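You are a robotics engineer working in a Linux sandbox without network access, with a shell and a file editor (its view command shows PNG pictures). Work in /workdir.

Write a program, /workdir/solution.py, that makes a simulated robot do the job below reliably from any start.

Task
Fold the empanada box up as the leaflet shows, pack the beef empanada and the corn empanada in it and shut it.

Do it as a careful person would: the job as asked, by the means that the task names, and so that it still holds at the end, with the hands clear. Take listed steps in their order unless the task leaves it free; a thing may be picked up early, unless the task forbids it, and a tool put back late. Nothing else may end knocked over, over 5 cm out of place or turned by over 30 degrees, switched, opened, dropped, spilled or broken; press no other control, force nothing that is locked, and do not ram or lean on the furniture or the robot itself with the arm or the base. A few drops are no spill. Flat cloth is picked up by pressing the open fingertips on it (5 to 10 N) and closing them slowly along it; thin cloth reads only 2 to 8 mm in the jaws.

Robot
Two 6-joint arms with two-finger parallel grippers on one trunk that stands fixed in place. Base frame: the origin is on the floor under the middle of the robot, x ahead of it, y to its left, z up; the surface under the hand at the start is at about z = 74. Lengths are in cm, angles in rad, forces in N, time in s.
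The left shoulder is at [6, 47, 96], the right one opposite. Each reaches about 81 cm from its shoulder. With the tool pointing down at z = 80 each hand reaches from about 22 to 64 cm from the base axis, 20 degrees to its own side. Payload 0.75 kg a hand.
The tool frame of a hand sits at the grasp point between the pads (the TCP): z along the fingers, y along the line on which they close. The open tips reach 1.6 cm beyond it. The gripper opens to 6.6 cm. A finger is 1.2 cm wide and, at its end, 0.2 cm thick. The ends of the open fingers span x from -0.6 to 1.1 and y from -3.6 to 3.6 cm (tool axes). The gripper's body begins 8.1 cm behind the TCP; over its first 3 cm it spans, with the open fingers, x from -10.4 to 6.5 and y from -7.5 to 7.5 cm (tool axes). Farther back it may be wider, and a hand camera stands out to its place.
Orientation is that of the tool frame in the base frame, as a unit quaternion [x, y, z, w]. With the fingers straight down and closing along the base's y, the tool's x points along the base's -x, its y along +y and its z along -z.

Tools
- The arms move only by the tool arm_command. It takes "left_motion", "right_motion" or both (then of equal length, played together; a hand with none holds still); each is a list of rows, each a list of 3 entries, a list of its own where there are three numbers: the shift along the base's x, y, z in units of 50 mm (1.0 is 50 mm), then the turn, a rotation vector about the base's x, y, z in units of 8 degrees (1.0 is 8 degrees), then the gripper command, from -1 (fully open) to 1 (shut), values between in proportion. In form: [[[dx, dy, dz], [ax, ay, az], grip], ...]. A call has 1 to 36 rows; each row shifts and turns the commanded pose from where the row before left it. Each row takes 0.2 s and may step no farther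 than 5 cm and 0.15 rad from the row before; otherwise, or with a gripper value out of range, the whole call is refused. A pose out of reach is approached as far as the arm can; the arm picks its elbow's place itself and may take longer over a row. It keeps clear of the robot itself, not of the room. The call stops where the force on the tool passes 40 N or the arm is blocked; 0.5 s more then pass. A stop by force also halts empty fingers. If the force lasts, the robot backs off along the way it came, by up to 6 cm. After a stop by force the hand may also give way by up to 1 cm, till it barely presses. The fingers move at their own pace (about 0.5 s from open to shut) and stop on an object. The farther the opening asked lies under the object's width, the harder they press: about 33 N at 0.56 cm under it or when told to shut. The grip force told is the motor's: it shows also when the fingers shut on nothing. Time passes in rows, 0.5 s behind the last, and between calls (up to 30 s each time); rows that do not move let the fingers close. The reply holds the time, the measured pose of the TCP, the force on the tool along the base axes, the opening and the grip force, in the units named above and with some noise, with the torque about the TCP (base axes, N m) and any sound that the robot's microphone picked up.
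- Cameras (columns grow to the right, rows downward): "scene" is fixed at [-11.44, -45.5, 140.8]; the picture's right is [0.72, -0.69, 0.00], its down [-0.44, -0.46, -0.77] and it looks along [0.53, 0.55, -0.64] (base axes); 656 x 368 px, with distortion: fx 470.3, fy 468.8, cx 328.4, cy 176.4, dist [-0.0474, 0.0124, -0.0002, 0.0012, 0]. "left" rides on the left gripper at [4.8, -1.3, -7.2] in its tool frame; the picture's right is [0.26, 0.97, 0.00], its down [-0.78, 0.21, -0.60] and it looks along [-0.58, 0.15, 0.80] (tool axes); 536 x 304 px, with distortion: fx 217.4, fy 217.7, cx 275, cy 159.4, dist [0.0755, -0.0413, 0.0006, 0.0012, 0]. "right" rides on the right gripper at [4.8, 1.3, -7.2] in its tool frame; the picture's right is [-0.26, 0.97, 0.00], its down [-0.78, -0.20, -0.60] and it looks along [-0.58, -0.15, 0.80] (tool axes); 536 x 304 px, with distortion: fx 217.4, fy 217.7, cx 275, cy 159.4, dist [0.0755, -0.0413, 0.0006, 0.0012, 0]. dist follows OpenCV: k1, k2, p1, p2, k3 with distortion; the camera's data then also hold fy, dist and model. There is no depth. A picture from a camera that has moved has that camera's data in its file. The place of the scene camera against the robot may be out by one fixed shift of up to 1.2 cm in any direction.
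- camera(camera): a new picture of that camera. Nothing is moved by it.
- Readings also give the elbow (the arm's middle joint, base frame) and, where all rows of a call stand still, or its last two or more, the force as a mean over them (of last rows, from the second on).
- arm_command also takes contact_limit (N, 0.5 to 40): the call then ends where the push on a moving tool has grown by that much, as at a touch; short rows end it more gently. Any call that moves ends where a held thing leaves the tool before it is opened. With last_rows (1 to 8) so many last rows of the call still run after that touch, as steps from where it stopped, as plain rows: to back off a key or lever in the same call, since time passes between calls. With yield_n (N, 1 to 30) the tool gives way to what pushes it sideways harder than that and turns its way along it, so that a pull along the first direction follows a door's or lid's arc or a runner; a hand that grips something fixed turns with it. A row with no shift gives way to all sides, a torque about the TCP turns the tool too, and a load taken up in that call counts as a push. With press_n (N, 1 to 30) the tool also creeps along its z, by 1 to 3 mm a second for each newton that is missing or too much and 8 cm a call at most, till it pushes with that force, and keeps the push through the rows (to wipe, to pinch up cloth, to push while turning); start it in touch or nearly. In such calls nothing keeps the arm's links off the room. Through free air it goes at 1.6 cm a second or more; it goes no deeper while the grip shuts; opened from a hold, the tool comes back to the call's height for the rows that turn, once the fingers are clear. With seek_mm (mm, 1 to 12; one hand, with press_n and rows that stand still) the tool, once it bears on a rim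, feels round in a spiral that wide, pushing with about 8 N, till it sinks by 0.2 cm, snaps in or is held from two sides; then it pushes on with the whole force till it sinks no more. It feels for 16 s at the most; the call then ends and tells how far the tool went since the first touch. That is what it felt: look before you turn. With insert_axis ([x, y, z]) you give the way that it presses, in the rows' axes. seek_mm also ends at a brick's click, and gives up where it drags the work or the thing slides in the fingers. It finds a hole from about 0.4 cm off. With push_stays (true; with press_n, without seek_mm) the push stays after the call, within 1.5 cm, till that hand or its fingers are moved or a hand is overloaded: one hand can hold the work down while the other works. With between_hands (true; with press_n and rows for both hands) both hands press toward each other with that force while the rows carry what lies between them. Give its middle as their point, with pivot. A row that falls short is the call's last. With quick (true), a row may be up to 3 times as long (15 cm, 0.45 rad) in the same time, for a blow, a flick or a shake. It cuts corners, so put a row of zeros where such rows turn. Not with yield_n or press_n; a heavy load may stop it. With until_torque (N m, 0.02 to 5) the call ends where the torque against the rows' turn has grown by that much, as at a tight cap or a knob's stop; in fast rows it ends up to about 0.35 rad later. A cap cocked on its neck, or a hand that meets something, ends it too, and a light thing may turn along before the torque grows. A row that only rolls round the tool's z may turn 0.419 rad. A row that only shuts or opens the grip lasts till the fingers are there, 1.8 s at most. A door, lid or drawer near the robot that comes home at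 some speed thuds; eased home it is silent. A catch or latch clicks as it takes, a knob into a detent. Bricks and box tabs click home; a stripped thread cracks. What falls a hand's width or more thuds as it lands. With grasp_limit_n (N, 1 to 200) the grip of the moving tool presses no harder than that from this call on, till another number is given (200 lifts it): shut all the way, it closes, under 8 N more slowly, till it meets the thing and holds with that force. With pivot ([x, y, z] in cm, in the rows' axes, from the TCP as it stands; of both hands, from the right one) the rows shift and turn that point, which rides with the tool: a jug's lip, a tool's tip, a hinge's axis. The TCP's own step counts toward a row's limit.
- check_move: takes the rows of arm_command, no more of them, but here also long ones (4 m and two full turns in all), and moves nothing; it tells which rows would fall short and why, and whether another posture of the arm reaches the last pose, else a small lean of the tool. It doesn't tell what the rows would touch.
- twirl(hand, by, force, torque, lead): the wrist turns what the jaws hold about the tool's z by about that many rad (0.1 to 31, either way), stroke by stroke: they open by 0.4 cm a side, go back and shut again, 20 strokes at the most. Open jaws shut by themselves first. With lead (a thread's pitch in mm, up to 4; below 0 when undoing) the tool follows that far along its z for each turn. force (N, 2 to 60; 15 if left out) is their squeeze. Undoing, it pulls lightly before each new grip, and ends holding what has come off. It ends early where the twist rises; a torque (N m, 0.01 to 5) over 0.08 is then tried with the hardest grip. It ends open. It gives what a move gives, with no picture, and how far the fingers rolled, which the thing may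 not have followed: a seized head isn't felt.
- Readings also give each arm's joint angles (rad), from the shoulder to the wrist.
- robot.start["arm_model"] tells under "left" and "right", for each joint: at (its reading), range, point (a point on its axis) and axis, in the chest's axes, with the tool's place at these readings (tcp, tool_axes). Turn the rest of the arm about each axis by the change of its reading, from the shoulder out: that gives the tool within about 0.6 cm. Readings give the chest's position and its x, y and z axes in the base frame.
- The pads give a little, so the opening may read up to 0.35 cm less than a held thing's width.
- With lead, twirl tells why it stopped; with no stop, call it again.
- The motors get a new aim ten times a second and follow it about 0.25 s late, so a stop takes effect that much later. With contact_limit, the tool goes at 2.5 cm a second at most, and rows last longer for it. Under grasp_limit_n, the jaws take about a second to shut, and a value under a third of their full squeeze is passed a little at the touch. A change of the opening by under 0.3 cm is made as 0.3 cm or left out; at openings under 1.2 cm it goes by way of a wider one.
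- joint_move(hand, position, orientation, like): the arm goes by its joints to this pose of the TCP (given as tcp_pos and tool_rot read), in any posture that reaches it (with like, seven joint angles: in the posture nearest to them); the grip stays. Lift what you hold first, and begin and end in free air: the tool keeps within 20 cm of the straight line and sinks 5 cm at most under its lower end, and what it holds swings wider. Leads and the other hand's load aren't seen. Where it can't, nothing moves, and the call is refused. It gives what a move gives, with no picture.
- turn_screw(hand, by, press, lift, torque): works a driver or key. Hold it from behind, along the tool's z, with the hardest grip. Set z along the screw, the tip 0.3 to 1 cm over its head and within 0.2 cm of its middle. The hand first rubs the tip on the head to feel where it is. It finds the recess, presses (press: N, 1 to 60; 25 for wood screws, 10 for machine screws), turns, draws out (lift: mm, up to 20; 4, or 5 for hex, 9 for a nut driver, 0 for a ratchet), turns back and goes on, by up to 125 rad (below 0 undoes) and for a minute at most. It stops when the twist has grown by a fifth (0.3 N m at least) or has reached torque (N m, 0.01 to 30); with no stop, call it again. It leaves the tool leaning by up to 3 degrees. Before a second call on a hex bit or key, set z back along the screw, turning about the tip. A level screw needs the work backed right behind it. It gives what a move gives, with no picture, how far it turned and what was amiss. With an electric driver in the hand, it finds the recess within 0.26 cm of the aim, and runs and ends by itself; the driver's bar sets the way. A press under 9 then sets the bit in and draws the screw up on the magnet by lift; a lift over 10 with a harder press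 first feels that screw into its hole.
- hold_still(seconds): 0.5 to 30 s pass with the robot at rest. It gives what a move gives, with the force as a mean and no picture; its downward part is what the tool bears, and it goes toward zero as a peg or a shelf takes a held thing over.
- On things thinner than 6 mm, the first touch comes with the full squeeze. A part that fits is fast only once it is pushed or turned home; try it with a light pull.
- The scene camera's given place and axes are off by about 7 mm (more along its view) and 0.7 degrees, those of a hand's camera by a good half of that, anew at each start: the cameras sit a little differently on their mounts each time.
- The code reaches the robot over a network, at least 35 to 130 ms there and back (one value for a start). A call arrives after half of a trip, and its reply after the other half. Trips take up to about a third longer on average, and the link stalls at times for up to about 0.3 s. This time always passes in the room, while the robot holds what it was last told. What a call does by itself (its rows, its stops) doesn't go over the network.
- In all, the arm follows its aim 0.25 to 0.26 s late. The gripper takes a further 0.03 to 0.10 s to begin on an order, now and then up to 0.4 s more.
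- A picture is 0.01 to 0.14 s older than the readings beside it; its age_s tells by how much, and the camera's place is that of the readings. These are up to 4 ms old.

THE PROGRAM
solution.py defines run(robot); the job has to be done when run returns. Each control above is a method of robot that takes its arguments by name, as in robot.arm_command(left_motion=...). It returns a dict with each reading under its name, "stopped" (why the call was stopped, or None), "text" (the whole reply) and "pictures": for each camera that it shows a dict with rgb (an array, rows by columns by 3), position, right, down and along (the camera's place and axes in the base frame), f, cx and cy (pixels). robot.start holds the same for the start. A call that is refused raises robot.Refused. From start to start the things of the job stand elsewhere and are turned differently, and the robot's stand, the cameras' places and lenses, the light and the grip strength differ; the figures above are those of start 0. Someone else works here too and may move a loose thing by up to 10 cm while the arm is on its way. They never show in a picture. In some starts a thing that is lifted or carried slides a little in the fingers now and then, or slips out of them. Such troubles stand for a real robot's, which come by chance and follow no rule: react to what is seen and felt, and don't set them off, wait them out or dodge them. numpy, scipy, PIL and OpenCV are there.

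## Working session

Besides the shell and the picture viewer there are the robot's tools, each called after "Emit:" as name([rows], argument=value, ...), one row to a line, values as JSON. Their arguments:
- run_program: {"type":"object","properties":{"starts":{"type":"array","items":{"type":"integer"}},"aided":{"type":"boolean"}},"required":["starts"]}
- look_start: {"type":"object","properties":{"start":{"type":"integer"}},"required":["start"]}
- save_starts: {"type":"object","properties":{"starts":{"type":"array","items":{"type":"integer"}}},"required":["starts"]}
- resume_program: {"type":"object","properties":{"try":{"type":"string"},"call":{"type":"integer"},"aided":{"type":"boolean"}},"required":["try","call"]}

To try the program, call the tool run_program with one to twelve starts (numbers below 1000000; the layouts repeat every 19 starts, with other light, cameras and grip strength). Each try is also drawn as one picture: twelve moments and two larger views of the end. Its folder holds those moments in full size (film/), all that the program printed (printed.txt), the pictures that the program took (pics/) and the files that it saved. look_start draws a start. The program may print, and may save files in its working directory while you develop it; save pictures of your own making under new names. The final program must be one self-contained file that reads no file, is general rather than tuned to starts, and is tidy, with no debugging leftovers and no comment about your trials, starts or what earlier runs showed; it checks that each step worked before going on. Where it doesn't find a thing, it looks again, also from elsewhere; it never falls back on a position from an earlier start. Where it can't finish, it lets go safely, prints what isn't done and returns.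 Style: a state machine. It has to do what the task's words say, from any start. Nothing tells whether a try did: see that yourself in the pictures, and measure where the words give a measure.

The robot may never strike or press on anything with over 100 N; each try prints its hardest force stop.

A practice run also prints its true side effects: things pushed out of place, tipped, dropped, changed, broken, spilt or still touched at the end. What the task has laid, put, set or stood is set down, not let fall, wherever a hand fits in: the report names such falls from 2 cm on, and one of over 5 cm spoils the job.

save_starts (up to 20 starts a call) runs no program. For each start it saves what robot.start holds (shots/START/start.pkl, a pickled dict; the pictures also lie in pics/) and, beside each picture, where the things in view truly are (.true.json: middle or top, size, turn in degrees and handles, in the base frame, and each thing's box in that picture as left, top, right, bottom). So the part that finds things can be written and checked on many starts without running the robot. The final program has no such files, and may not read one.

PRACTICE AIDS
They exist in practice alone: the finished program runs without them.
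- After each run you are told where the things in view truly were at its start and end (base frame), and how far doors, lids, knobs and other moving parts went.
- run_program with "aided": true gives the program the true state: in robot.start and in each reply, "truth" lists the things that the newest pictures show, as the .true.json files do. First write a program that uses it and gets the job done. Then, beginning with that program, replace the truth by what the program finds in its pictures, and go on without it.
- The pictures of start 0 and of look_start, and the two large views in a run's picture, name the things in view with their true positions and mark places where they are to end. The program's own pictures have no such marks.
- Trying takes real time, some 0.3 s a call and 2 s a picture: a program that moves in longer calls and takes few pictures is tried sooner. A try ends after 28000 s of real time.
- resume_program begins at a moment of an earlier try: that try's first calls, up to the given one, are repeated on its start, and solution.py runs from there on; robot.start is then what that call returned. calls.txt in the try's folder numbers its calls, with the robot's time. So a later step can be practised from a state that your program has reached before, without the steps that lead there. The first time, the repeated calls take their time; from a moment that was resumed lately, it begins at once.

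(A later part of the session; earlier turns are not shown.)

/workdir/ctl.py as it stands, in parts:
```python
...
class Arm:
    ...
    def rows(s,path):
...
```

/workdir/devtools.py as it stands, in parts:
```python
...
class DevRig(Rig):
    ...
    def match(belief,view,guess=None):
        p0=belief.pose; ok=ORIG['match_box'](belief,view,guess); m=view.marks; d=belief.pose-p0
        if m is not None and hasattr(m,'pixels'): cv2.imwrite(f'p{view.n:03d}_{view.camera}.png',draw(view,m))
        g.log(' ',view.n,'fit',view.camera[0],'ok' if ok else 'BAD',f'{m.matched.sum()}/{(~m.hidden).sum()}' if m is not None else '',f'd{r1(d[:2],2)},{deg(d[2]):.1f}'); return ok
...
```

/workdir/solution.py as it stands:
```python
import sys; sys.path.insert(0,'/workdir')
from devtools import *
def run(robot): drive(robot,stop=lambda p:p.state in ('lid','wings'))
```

```bash
cd /workdir; cp solution_v1.py solution.py; awk '/^== .* front/{f=1} f' runs/076_start22/log.txt | grep -vE " fit |JUMP|let_go|take_hold|move_box" | sed -E 's/; the commanded pose.*//; s/\(the readings.*//; s/ cpu[0-9]+//; s/ wall=.*//' | cut -c1-190 | head -135
```

```text
== 294 front t=898
MOVE left grip [-8.2, 3.5, 1.8] to [33.6, 15.1],320 in 18
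297 CHECK_BOX err[0.1, -0.0],0.3  | 39.4,35.1,149 
304 INSPECT err[0.4, -0.0],-0.5  | 33.1,14.7,-40 
JOB LidLift lid 0.77 left (3.5, 0, -1, 22) hold ([-0.0, -0.8], 40) at [33.5, 14.7],-40
307 CHECK_BOX err[0.2, -0.0],-0.8  | 33.1,14.7,-40 
312 CHECK_BOX err[0.1, 0.1],0.5  | 33.1,14.7,-41 
313 touch_down |l e[-0.16,-0.09,-0.04] 0.4 F[1,1,8] | 33.1,14.7,-41 
314 lift_edge |l e[-0.15,0.13,0.1] 0.2 F[4,10,-2] |r e[-0.06,-0.22,-0.06] 1.9 F[2,1,28] | 33.1,14.7,-41 Fl=0.6
315 lift_edge |l e[-0.07,0.03,0.46] 0.7 F[5,10,2] | 33.1,14.7,-41 B=6 L=24 Fl=3.2
316 perform |l e[-0.1,1.67,0.94] 2.7 F[4,7,8] |r e[-0.04,-0.26,-0.08] 2.0 F[2,1,26] | 33.1,14.7,-41 B=0 L=51 Fl=3.6
317 perform |l e[-0.21,0.32,0.18] 0.3 F[7,2,-1] | 33.1,14.7,-41 B=9 L=100 Fl=2.0
318 wait 33.0,14.7,-41 
319 perform |l e[-0.23,-0.29,0.07] 0.2 F[-7,-5,0] | 33.0,14.7,-41 B=0 L=54 Fl=1.5
321 run |r e[-0.28,0.16,0.4] 0.4 F[-2,6,-3] | 32.9,14.9,-41 L=53
325 INSPECT err[0.1, -0.3],0.5  | 32.9,14.9,-41 
== 325 front t=1024
MOVE left grip [-8.2, 3.5, 1.8] to [33.0, 20.6],-180 in 15
327 CHECK_BOX err[0.2, 0.0],0.4  | 32.9,14.9,-41 
333 INSPECT err[0.2, -0.2],-0.2  | 32.9,20.3,-180 
JOB TopCrease top 0.17 left (0, 0, 1, 22) hold ([-2.0, 5.0], 31) at [33.1, 20.1],180
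339 CHECK_BOX err[0.3, -0.1],0.0  | 32.9,20.3,-180 
344 CHECK_BOX err[0.2, -0.0],0.2 L~53(48) | 32.7,19.7,-180 
345 touch_down |l e[0.17,-0.08,-0.03] 0.5 F[1,-4,9] | 32.7,19.7,-180 
346 lift_edge |l e[0.39,0.18,0] 1.1 F[3,-18,5] |r e[0.36,0.76,-0.13] 3.1 F[-1,3,32] | 32.7,19.7,-180 
347 lift_edge |l e[0.39,0.77,0.2] 1.4 F[-0,-7,1] | 32.7,19.7,-180 T=20 I=41
348 take_edge |l e[0.16,0.06,-0.04] 0.4 F[1,1,2] |r e[0.39,0.83,-0.13] 3.3 F[3,2,26] | 32.7,19.7,-180 F=0.8 T=5.4 I=16
349 take_edge |l e[0.03,0.26,0.11] 0.6 F[4,2,2] o0.19/33 | 32.7,19.6,-180 F=1.7 T=16 I=38
350 perform |l e[0.08,-0.16,-0.24] 0.7 F[-1,-2,-8] o0.19/33 | 32.7,19.6,-180 t1 F=65 T=2.5 I=4.1 B=0.5 S+=72 S-=75 Ef+=80 Ef-=81
351 deepen |l e[-0.1,-0.31,0.33] 0.1 F[4,-8,12] o0.2/32 | 32.7,19.6,-180 F=67 T=-0.7 I=6 B=0 S+=71 S-=74 Ef-=82
352 deepen |l e[-0.01,-0.01,0.11] 0.3 F[3,-4,4] o0.23/32 | 32.7,19.6,-180 F=69 T=0.5 I=7 Ef+=81
353 deepen |l e[0.19,0.01,-0.12] 0.7 F[-3,1,-1] o0.22/33 | 32.7,19.5,-180 F=68 T=1.2 I=5.9
354 perform |l e[0.16,-0.11,0.34] 0.9 F[6,-4,10] o0.28/33 | 32.7,19.5,-180 F=4.0 T=104 I=23 Ef+=77 Ef-=77
355 wait 32.7,19.5,-180 F=3.0 T=107 I=22
356 perform |l e[-0.01,-0.01,-0.05] 0.3 F[1,1,-3] o3.04/0 | 32.7,19.5,-180 F=15 T=63 I=13 Ef+=72 Ef-=72
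358 run |r e[-0.04,0.28,-0.4] 0.5 F[1,-0,-4] | 33.0,20.2,-179 Fl=1.4
362 INSPECT err[0.1, -0.1],-0.8 I~7(13) L~53(48) S+~77(71) S-~82(74) | 33.0,20.2,-179 
== 362 front t=1162
JOB FrontRoll front 0.46 left (0, 0, 1, 38) hold ([0.0, 5.0], 31) at [33.1, 20.1],180
368 CHECK_BOX err[0.1, -0.1],-0.8 I~7(13) L~53(48) S+~77(71) S-~82(74) | 33.0,20.2,-179 
!! front: Moved the box is not where it was @ front do run call check_box
== 370 front t=1194
373 INSPECT err[0.3, -0.3],-0.4 T~67(63) I~8(13) L~53(48) S+~77(71) S-~82(74) | 33.0,20.2,-179 
JOB FrontRoll front 0.49 left (0, 0, 1, 38) hold ([0.0, 5.0], 31) at [33.3, 19.9],181
377 CHECK_BOX err[0.2, -0.5],-1.1 T~67(63) I~7(13) L~53(48) S+~77(71) S-~82(74) | 33.0,20.2,-179 
382 CHECK_BOX err[0.4, -0.2],-2.1 T~67(63) I~8(13) L~53(42) S+~77(71) S-~82(74) | 32.8,20.0,-179 
383 touch_down |l e[-0.05,-0.02,0.03] 0.5 F[3,-1,7] | 32.8,20.0,-179 
384 perform |l e[-0.04,0.08,0.1] 0.3 F[1,-7,2] | 32.8,20.0,-179 F=94 T=48 S+=73 S-=76 Ef+=112 Ef-=110
385 perform |l e[0.26,0.08,0.44] 0.9 F[5,-8,9] o4.81/0 | 32.8,20.0,-179 F=96 T=50 I=23 S+=77 S-=77 Ef+=123 Ef-=123
386 perform |l e[0.17,0.18,0.14] 0.6 F[-1,-3,3] o4.88/2 | 32.8,20.0,-179 F=95 T=53 I=16 Ef+=116 Ef-=116
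387 perform |l e[0.13,-0.06,0.58] 0.9 F[13,-13,22] o4.81/0 | 32.8,20.0,-179 T=47 I=33 S+=79 S-=79 Ef+=117 Ef-=117
388 perform |l e[0.02,0.12,0.05] 0.3 F[-3,-3,3] o4.9/2 | 32.8,20.0,-179 F=93 T=56 I=17 S+=80 S-=80 Ef+=112 Ef-=111
389 perform |l e[0.08,0.03,0.33] 0.3 F[8,-9,17] o4.58/2 | 32.9,19.9,-179 F=92 T=53 I=37 S+=83 S-=83 Ef+=111
390 perform |l e[0.05,-0.01,0.83] 0.5 F[13,-13,32] o4.34/3 | 32.9,19.9,-179 T=50 I=47 S+=85 S-=85 Ef+=110 Ef-=110
391 STOP at key 4 stopped in row 5 (left hand): the force on the tool passed its limit at 41 N 
391 perform |l e[-0,-0,0] 0.0 F[-2,-1,8] o4.14/9 | 32.9,19.9,-179  stopped in row 5 (left hand): the force on the tool passed its limit at 41 N 
!! front: Trouble stopped in row 5 (left hand): the force on the tool passed its limit at 41 N 
== 399 front t=1270
404 INSPECT err[0.3, -0.2],0.3 L~53(43) Ef+~72(78) Ef-~72(81) | 32.9,19.3,-180 
JOB FrontRoll front 0.50 left (0, 0, 1, 38) hold ([-2.0, 5.0], 31) at [33.2, 19.1],180
408 CHECK_BOX err[0.2, -0.1],0.2 L~53(43) Ef+~72(78) Ef-~72(81) | 32.9,19.3,-180 
413 CHECK_BOX err[0.1, -1.4],0.4 L~53(44) Ef+~72(78) Ef-~72(81) | 32.9,19.2,-180 
414 touch_down |l e[0.03,-0.04,-0.04] 0.5 F[1,-3,8] | 32.9,19.2,-180 
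415 perform |l e[0.14,-0.99,-0.37] 1.0 F[8,-17,6] | 32.9,19.2,-180 F=96 T=50 I=25 S-=76 Ef+=132 Ef-=127
416 perform |l e[-0.01,-0.23,0.01] 0.3 F[1,-7,0] o4.94/2 | 32.9,19.1,-179 F=106 T=47 I=23 S+=67 S-=67 Ef+=150 Ef-=150
417 perform |l e[-0.06,-0.24,0.05] 0.3 F[-2,-5,3] o4.97/3 | 32.9,19.1,-179 S+=66 S-=66
418 perform |l e[0.25,-0.27,-0.18] 0.6 F[6,-8,6] o4.69/2 | 32.9,19.1,-179 F=108 T=53 S+=65 S-=65 Ef+=156 Ef-=156
419 perform |l e[0.19,-0.12,-0.13] 0.3 F[-2,-5,2] o5.08/3 | 32.9,19.1,-179 T=50 S+=64 S-=64 Ef+=154 Ef-=154
420 perform |l e[0.19,-0.24,-0.08] 0.6 F[5,-8,7] o4.58/2 | 32.9,19.1,-179 T=54 S+=63 Ef+=158 Ef-=158
421 perform |l e[0.12,-0.37,-0.23] 0.5 F[3,-7,6] o4.3/2 | 33.0,19.1,-179 F=109 T=65 I=26 S+=62 S-=62 Ef+=164 Ef-=164
422 perform |l e[-0.08,-0.37,0.65] 0.5 F[3,-7,24] o3.17/18 | 33.0,19.1,-179 F=112 T=86 I=36 S+=58 S-=58 Ef+=171 Ef-=171
423 perform |l e[-0.11,-0.62,0.71] 0.8 F[11,-15,28] o3.71/20 | 33.0,19.1,-179 F=108 T=89 I=39 S+=61 S-=63 Ef+=170
424 perform |l e[-0.11,0.02,0.84] 0.4 F[5,-6,18] o3.1/28 | 33.0,19.1,-179 F=102 T=97 I=40 Ef+=169 Ef-=169
425 perform |l e[-0.14,-0.42,0.93] 0.4 F[6,-12,20] o2.53/30 | 33.0,19.0,-179 F=95 T=105 I=42 S-=64 Ef+=166 Ef-=167
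426 perform |l e[-0.17,-0.35,0.74] 0.8 F[8,-12,22] o2.74/33 | 33.0,19.0,-179 F=96 T=97 I=50 Ef-=166
427 perform |l e[-0.16,-0.73,0.83] 0.7 F[2,-7,16] o2.18/27 | 33.0,19.0,-179 F=90 T=95 I=62 Ef+=162 Ef-=163
428 perform |l e[-0.17,-0.89,0.83] 1.1 F[4,-11,22] o1.96/26 | 33.0,19.0,-179 F=88 T=94 I=66 Ef+=160 Ef-=160
429 perform |l e[-0.22,-0.7,0.69] 0.9 F[9,-14,22] o2.0/27 | 33.0,19.0,-179 F=97 T=67 I=94 Ef-=161
430 perform |l e[-0.23,-1.41,0.75] 1.5 F[2,-13,19] o0.67/25 | 33.0,19.0,-179 F=94 I=117 S+=62 S-=66 Ef+=113 Ef-=114
431 perform |l e[-0.22,-1.46,0.7] 1.8 F[4,-15,21] o0.67/24 | 33.0,19.0,-179 F=90 T=69 I=115 Ef+=110 Ef-=111
432 perform |l e[-0.28,-1.37,0.51] 1.8 F[8,-17,24] o0.62/22 | 33.0,19.0,-179 F=97 T=65 I=119 S+=63 S-=67 Ef+=116 Ef-=119
433 perform |l e[-0.28,-1.42,0.54] 1.8 F[1,-13,16] o0.64/23 | 33.0,19.0,-179 F=93 T=66 I=118 Ef+=113 Ef-=114
434 perform |l e[-0.29,-1.44,0.52] 1.7 F[4,-14,18] o0.65/24 | 33.0,19.0,-179 F=90 T=68 I=116 Ef+=110 Ef-=111
435 perform |l e[-0.36,-1.41,0.37] 1.7 F[9,-17,21] o0.61/22 | 33.1,19.0,-179 F=96 T=66 I=118 S+=64 Ef+=116 Ef-=118
436 perform |l e[-0.14,-0.41,-0.13] 1.0 F[-4,0,-4] o3.05/2 | 33.1,19.0,-179 F=87 T=71 I=112 Ef-=117
437 perform |l e[0.09,0.15,0.03] 0.1 F[0,-0,-3] | 33.1,19.0,-179 F=65 T=79 I=101 Ef+=120 Ef-=121
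441 run |r e[0.14,-0.14,0.35] 0.7 F[-4,-8,-2] | 33.1,19.1,-179 F=60 I=99 Ef+=119 Ef-=120
447 INSPECT err[0.3, -0.5],0.1 F~52(60) T~56(79) I~109(99) L~53(44) S+~77(64) S-~82(67) Ef+~72(119) Ef-~72(120) | 33.1,19.1,-179 
== 447 front t=1394
JOB TopRecrease top 0.17 left (0, 0, 1, 38) hold ([-2.0, 5.0], 31) at [33.4, 18.6],181
451 CHECK_BOX err[0.3, -0.5],0.1 F~52(60) T~56(79) I~109(99) L~53(44) S+~77(64) S-~82(67) Ef+~72(119) Ef-~72(120) | 33.1,19.1,-179 
!! front: Moved the box is not where it was @ front do run call check_box
== 453 front t=1427
458 INSPECT err[0.3, -0.6],-0.3 F~54(60) T~28(79) I~122(99) L~53(44) S+~77(64) S-~82(67) Ef+~72(119) Ef-~72(120) | 33.1,19.1,-179 
JOB TopRecrease top 0.17 left (0, 0, 1, 38) hold ([-2.0, 5.0], 31) at [33.4, 18.5],181
464 CHECK_BOX err[0.5, -0.1],-0.5 F~54(60) T~27(79) I~122(99) L~53(44) S+~77(64) S-~82(67) Ef+~72(119) Ef-~72(120) | 33.1,19.1,-179 
470 CHECK_BOX err[0.2, -0.3],-0.4 T~27(79) I~122(99) L~53(44) S+~77(64) S-~82(67) Ef+~72(119) Ef-~72(120) | 33.1,19.1,-179 F=58
471 touch_down |l e[0.11,0.11,-0.07] 0.6 F[5,-2,11] | 33.1,19.1,-179 
472 feel_on |l e[0.1,0.11,-0.01] 0.6 F[7,-4,13] | 33.1,19.1,-179 
473 perform |l e[0,-0,0.12] 0.3 F[-2,3,-2] | 33.1,19.1,-179 F=38 T=65 I=74 Ef+=109 Ef-=111
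!! front: Trouble the inner wall is not in the fingers @ front do run perform
== 477 front t=1499
487 INSPECT err[0.1, -0.4],-0.4 F~54(38) T~27(65) I~122(74) L~53(44) S+~77(64) S-~82(67) Ef+~72(110) Ef-~72(112) | 33.2,19.2,-179 
!! front: Lost the box was not found @ look_again call inspect
== 489 front t=1557
494 INSPECT err[0.3, -0.9],-0.1 F~26(38) T~57(65) I~54(74) L~53(44) S+~77(64) S-~82(67) Ef+~72(110) Ef-~72(112) | 33.2,19.2,-179 
JOB TopRecrease top 0.15 left (0, 0, 1, 38) hold ([0.0, 3.5], 31) at [33.5, 18.3],181
498 CHECK_BOX err[0.3, -0.9],-0.1 F~26(38) T~57(65) I~54(74) L~53(44) S+~77(64) S-~82(67) Ef+~72(110) Ef-~72(112) | 33.2,19.2,-179 
!! front: Moved the box is not where it was @ front do run call check_box
== 501 front t=1608
508 INSPECT err[0.4, -1.1],-0.2 F~24(38) T~47(65) I~53(74) L~53(44) S+~77(64) S-~82(67) Ef+~72(110) Ef-~72(112) | 33.2,19.2,-179 
JOB TopRecrease top 0.15 left (0, 0, 1, 38) hold ([0.0, 3.5], 31) at [33.6, 18.1],181
512 CHECK_BOX err[0.4, -1.1],-0.2 F~24(38) T~47(65) I~53(74) L~53(44) S+~77(64) S-~82(67) Ef+~72(110) Ef-~72(112) | 33.2,19.2,-179 
518 CHECK_BOX err[0.4, -1.1],-0.2 F~24(39) T~47(65) I~53(73) L~53(44) S+~77(64) S-~82(68) Ef+~72(110) Ef-~72(112) | 33.2,19.2,-179 I=73 S-=68
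519 touch_down |l e[0.1,-0.01,-0.08] 0.4 F[5,-3,9] | 33.2,19.2,-179 
520 feel_on |l e[0.1,-0.01,0] 0.4 F[6,-5,10] | 33.2,19.2,-179 
521 perform |l e[0.14,-0.07,-0.11] 0.2 F[1,1,3] | 33.2,19.2,-179 F=35 T=62 I=69 Ef+=101 Ef-=101
!! front: Trouble the inner wall is not in the fingers @ front do run perform
== 526 front t=1683
531 INSPECT err[0.3, -1.1],-0.2 F~23(39) T~43(61) I~53(69) L~53(44) S+~77(64) S-~82(68) Ef+~72(106) Ef-~72(107) Eb+~90(84) | 33.2,19.2,-179 
JOB TopRecrease top 0.17 left (0, 0, 1, 38) hold ([0.0, 5.0], 31) at [33.5, 18.1],181
535 CHECK_BOX err[0.3, -1.1],-0.2 F~23(39) T~43(61) I~53(69) L~53(44) S+~77(64) S-~82(68) Ef+~72(106) Ef-~72(107) Eb+~90(84) | 33.2,19.2,-179 
!! front: Moved the box is not where it was @ front do run call check_box
== 537 front t=1720
540 INSPECT err[0.3, -1.1],-0.1 F~23(39) T~43(61) I~53(69) L~53(44) S+~77(64) S-~82(68) Ef+~72(106) Ef-~72(107) Eb+~90(84) | 33.2,19.2,-179 
JOB TopRecrease top 0.17 left (0, 0, 1, 38) hold ([0.0, 5.0], 31) at [33.5, 18.1],181
544 CHECK_BOX err[0.3, -1.1],-0.1 F~23(39) T~43(61) I~53(69) L~53(44) S+~77(64) S-~82(68) Ef+~72(106) Ef-~72(107) Eb+~90(84) | 33.2,19.2,-179 
550 CHECK_BOX err[0.5, -0.8],-0.1 F~23(39) T~43(61) I~53(69) L~53(39) S+~77(64) S-~82(68) Ef+~72(106) Ef-~72(108) Eb+~90(84) | 33.0,18.9,-179 
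551 touch_down |l e[0.12,0.07,-0.08] 0.5 F[4,-3,12] | 33.0,18.9,-179 
552 feel_on |l e[0.11,0.07,-0.01] 0.5 F[6,-6,16] | 33.0,18.9,-179 
553 perform |l e[0.1,-0.02,-0] 0.2 F[1,0,1] | 33.0,18.9,-179 F=38 T=65 I=73 Ef+=109 Ef-=111
!! front: Trouble the inner wall is not in the fingers @ front do run perform
== 557 front t=1780
560 INSPECT err[0.6, -1.1],-1.0 F~23(38) T~45(65) I~54(73) L~53(40) S+~77(64) S-~82(68) Ef+~72(109) Ef-~72(111) Eb+~90(84) | 33.2,19.1,-179 Fl=1.3
JOB TopRecrease top 0.15 left (0, 0, 1, 38) hold ([0.0, 3.5], 31) at [33.8, 18.0],180
```

```bash
cd /workdir && cat > /tmp/rolls.py <<'E'
import glob,re,sys
for d in sorted(sum((glob.glob(f'/workdir/runs/{p}_*') for p in sys.argv[1:]),[])):
    st={}; rows=None
    def flush():
        if rows and len(rows)>1: print(d.split('/')[-1].replace('start',''),' '.join(rows))
    for l in open(d+'/log.txt'):
        for k,v in re.findall(r' (F|T|I|S\+|S-|Ef\+|Ef-)=(-?[\d.]+)',l): st[k]=round(float(v))
        if l.startswith('JOB') or l.startswith('=='):
            flush(); rows=None
        if l.startswith('JOB FrontRoll'): rows=[f"S{st['S+']},{st['S-']} E{st['Ef+']},{st['Ef-']} T{st['T']} I{st['I']}"]; n=0
        if rows is not None:
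            m=re.match(r'\d+ CHECK_BOX err\[(.*?), (.*?)\]',l)
            if m: err=m[2]
            m=re.match(r'\d+ perform .*?F\[(-?\d+),(-?\d+),(-?\d+)\]',l)
            if m:
                if n==0: rows.append(f'dy{err} F{st["F"]}|')
                n+=1
                if n in(1,2,3,4,5,6,7,8): rows.append(f"{max(st['Ef+'],st['Ef-'])}/{m[3]}")
                if 'click' in l: rows.append(f'CLICK{n}')
            if l.startswith('!!') and len(rows)>1: rows.append('!!')
    flush()
E
python3 /tmp/rolls.py 070 071 076; grep -h -B3 -A1 "TROUBLE.*force\|TROUBLE.*fell short" runs/076_start37/log.txt runs/076_start22/log.txt | grep -vE " fit |let_go" | sed -E 's/; the commanded pose.*//; s/\(the readings.*//' | cut -c1-200 | head -30; python3 - <<'E'
import cv2,numpy as np,glob
fs=[glob.glob(f'runs/076_start22/p{n}_*.png')[0] for n in (381,382,412,413) if glob.glob(f'runs/076_start22/p{n}_*.png')]
print(fs)
ims=[cv2.resize(cv2.imread(f),(760,428),interpolation=cv2.INTER_CUBIC) for f in fs]
while len(ims)%2: ims.append(ims[0]*0)
cv2.imwrite('v/a.png',np.vstack([np.hstack(ims[i:i+2]) for i in range(0,len(ims),2)]))
E
grep -E "^ +(38[12]|41[23]) fit" runs/076_start22/log.txt
```

```text
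070_11 S76,76 E72,72 T56 I21 dy0.3 F86| 99/2 107/2 95/3 91/-1 90/2 89/2 89/3 89/2 CLICK12
071_11 S76,83 E72,72 T63 I10 dy0.2 F86| 101/2 108/-1 92/3 93/-0 89/-0 90/4 89/3 90/7 CLICK12
071_13 S73,74 E72,72 T62 I14 dy0.0 F86| 102/1 113/3 100/2 104/2 92/2 95/4 89/3 90/6 CLICK12
071_15 S76,74 E73,72 T65 I12 dy-0.2 F83| 98/4 111/1 90/0 93/2 89/-0 91/4 89/4 90/4 CLICK15
071_16 S74,75 E73,72 T62 I10 dy0.2 F82| 95/3 110/1 92/3 95/2 89/3 89/4 89/3 90/5 CLICK12
071_17 S74,75 E73,72 T64 I11 dy0.5 F91| 107/3 117/6 113/4 114/8 105/4 103/6 93/4 90/4 CLICK12
071_18 S75,74 E73,72 T62 I12 dy0.3 F82| 96/4 110/0 94/2 95/-0 89/1 89/4 89/4 90/6 CLICK15
071_4 S74,75 E71,72 T65 I11 dy0.3 F87| 102/1 110/-0 94/2 97/-1 90/1 91/3 89/4 90/6 CLICK12
071_8 S75,74 E72,72 T66 I11 dy-0.0 F91| 107/2 116/2 108/3 106/5 96/2 97/4 91/3 90/7 CLICK12
076_22 S71,74 E72,72 T63 I13 dy-0.2 F94| 112/2 123/9 116/3 117/22 112/3 111/17 110/32 109/8 !!
076_22 S78,82 E78,81 T62 I29 dy-1.4 F96| 132/6 150/0 150/3 156/6 154/2 158/7 164/6 171/24
076_29 S73,74 E72,72 T62 I15 dy-0.3 F89| 106/3 114/4 106/1 105/6 100/1 100/6 92/3 90/5 CLICK15
076_32 S75,75 E71,73 T62 I13 dy0.6 F91| 107/3 115/3 102/2 103/4 92/1 92/1 89/3 90/-2 CLICK12
076_33 S76,76 E72,72 T63 I12 dy0.5 F83| 97/2 106/1 89/2 90/-0 89/1 89/4 89/3 90/4 CLICK15
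076_36 S73,75 E72,72 T65 I12 dy0.5 F83| 98/3 111/2 95/2 98/-0 88/2 89/4 89/4 90/6 CLICK12
076_37 S74,76 E72,72 T65 I10 dy0.2 F86| 101/4 109/-1 91/1 91/3 89/1 91/3 89/4 90/6 CLICK12
103 CHECK_BOX err[0.0, -0.0],-0.2  | 44.9,6.5,-17  cpu0
104 touch_down |r e[-0.25,0.15,0.09] 0.1 F[-2,-5,4] | 44.9,6.5,-17 
105 STOP at key 23 None 44.9,6.5,-17 S-=12
105 perform |r e[0,0,0] 0.0 F[-1,7,-2] | 44.9,6.5,-17  right hand out of reach, approached as far as the arm can: row 12 (row 12: the arm would meet the other arm; short by 0.5 cm and 0.0 rad) TROUBLE
!! sides: Trouble a move fell short @ sides do run perform play play play
--
122 CHECK_BOX err[0.2, -0.1],0.2  | 44.9,6.4,-17  cpu0
123 touch_down |l e[-0.32,0.16,0.01] 0.3 F[-9,5,16] | 44.9,6.4,-17 
124 STOP at key 22 stopped in row 23 (right hand): the force on the tool passed its limit at 40 N 
124 perform |l e[0,0,-0] 0.0 F[3,-2,1] | 45.0,6.5,-17  stopped in row 23 (right hand): the force on the tool passed its limit at 40 N 
!! sides: Trouble stopped in row 23 (right hand): the force on the tool passed its limit at 40 N 
--
276 take_edge |l e[0,0.29,0.14] 0.5 F[1,1,3] o0.24/24 | 35.1,18.3,-179 F=5.5 T=17 I=31
277 perform |l e[0.08,-0.2,-0.32] 0.5 F[-2,-3,-8] o0.21/24 | 35.1,18.3,-179 z0.1 t1 F=63 T=2.0 I=5.1 B=1.4 S+=76 S-=77 Ef+=81 Ef-=82
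278 STOP at key 0 stopped in row 1 (right hand): the force on the tool passed its limit at 40 N 
278 deepen |l e[0,-0,-0] 0.0 F[1,-2,1] o1.82/0 | 35.1,18.3,-179  stopped in row 1 (right hand): the force on the tool passed its limit at 40 N 
!! front: Trouble stopped in row 1 (right hand): the force on the tool passed its limit at 40 N 
--
55 take_edge |r e[0.01,0.17,0.1] 0.4 F[0,2,2] |l e[-0.18,0.25,-0.12] 1.0 F[-3,-1,30] | 27.7,24.9,-13 Ef+=21
56 take_edge |r e[0.22,0.14,0.14] 0.3 F[-2,-8,3] o0.18/33 | 27.7,25.0,-13 Ef+=57
57 STOP at key 11 None 27.7,25.0,-13 S+=37 Ef+=58
57 perform |r e[-0,-0,0] 0.0 F[7,-1,2] o0.19/33 | 27.7,25.0,-13  right hand out of reach, approached as far as the arm can: row 7 (row 7: the arm would meet the robot's body; short by 0.4 cm and 0.087
!! sides: Trouble a move fell short @ sides do run perform play play play
58 STOP at key 8 None 27.7,25.0,-13 S+=15 Ef+=29
--
83 take_edge |r e[-0.04,0.27,0.26] 0.6 F[1,5,-1] |l e[-0.47,0.19,-0.16] 0.9 F[1,-4,23] | 27.6,25.0,-13 Ef+=30
84 take_edge |r e[0.09,0.05,0.25] 0.5 F[-1,-7,3] o0.28/33 | 27.6,25.0,-13 S+=13 Ef+=56
85 STOP at key 11 None 27.6,25.0,-13 S+=48 Ef+=58
85 perform |r e[-0,0,0] 0.0 F[6,-6,5] o0.24/33 | 27.6,25.0,-13  right hand out of reach, approached as far as the arm can: row 7 (row 7: the arm would meet the robot's body; short by 0.4 cm and 0.07 r
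!! sides: Trouble a move fell short @ sides do run perform play play play
['runs/076_start22/p382_left.png', 'runs/076_start22/p413_left.png']
  382 fit l ok 39/61 d[-0.05, 0.12],-1.0
  413 fit l ok 54/75 d[-0.12, -1.39],0.2
```

View /workdir/v/a.png

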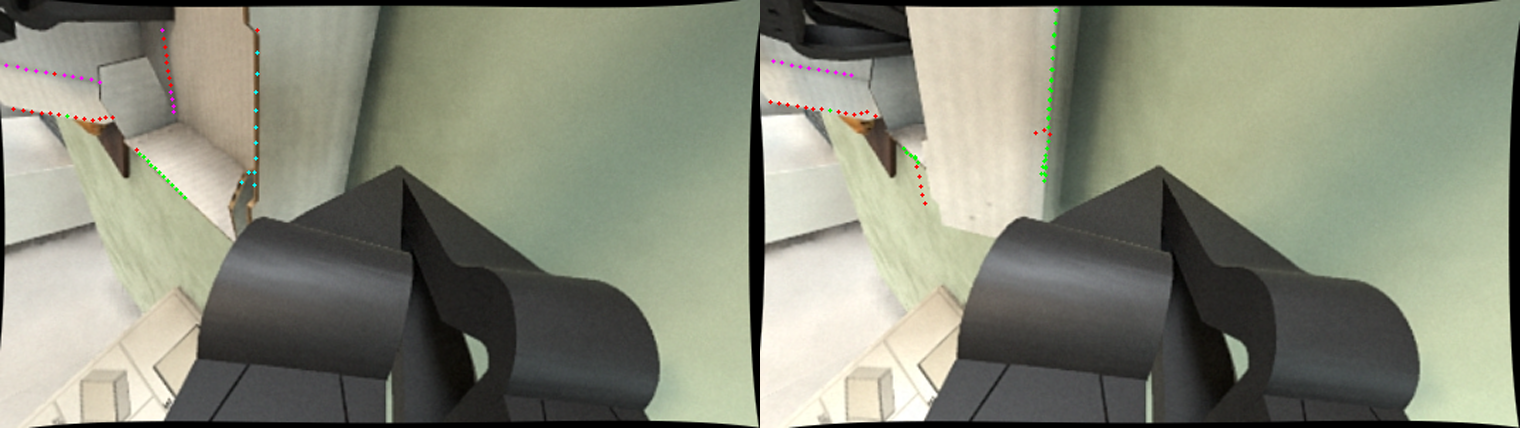

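```bash
cd /workdir && cmp solution.py solution_v1.py && wc -l src/*.py
```

```text
   236 src/a_geom.py
   323 src/b_vision.py
   297 src/c_motion.py
    96 src/d_room.py
   153 src/e_plan.py
   686 src/f_steps.py
   345 src/g_look.py
   149 src/h_move.py
   177 src/i_pack.py
   241 src/j_main.py
  2703 total
```

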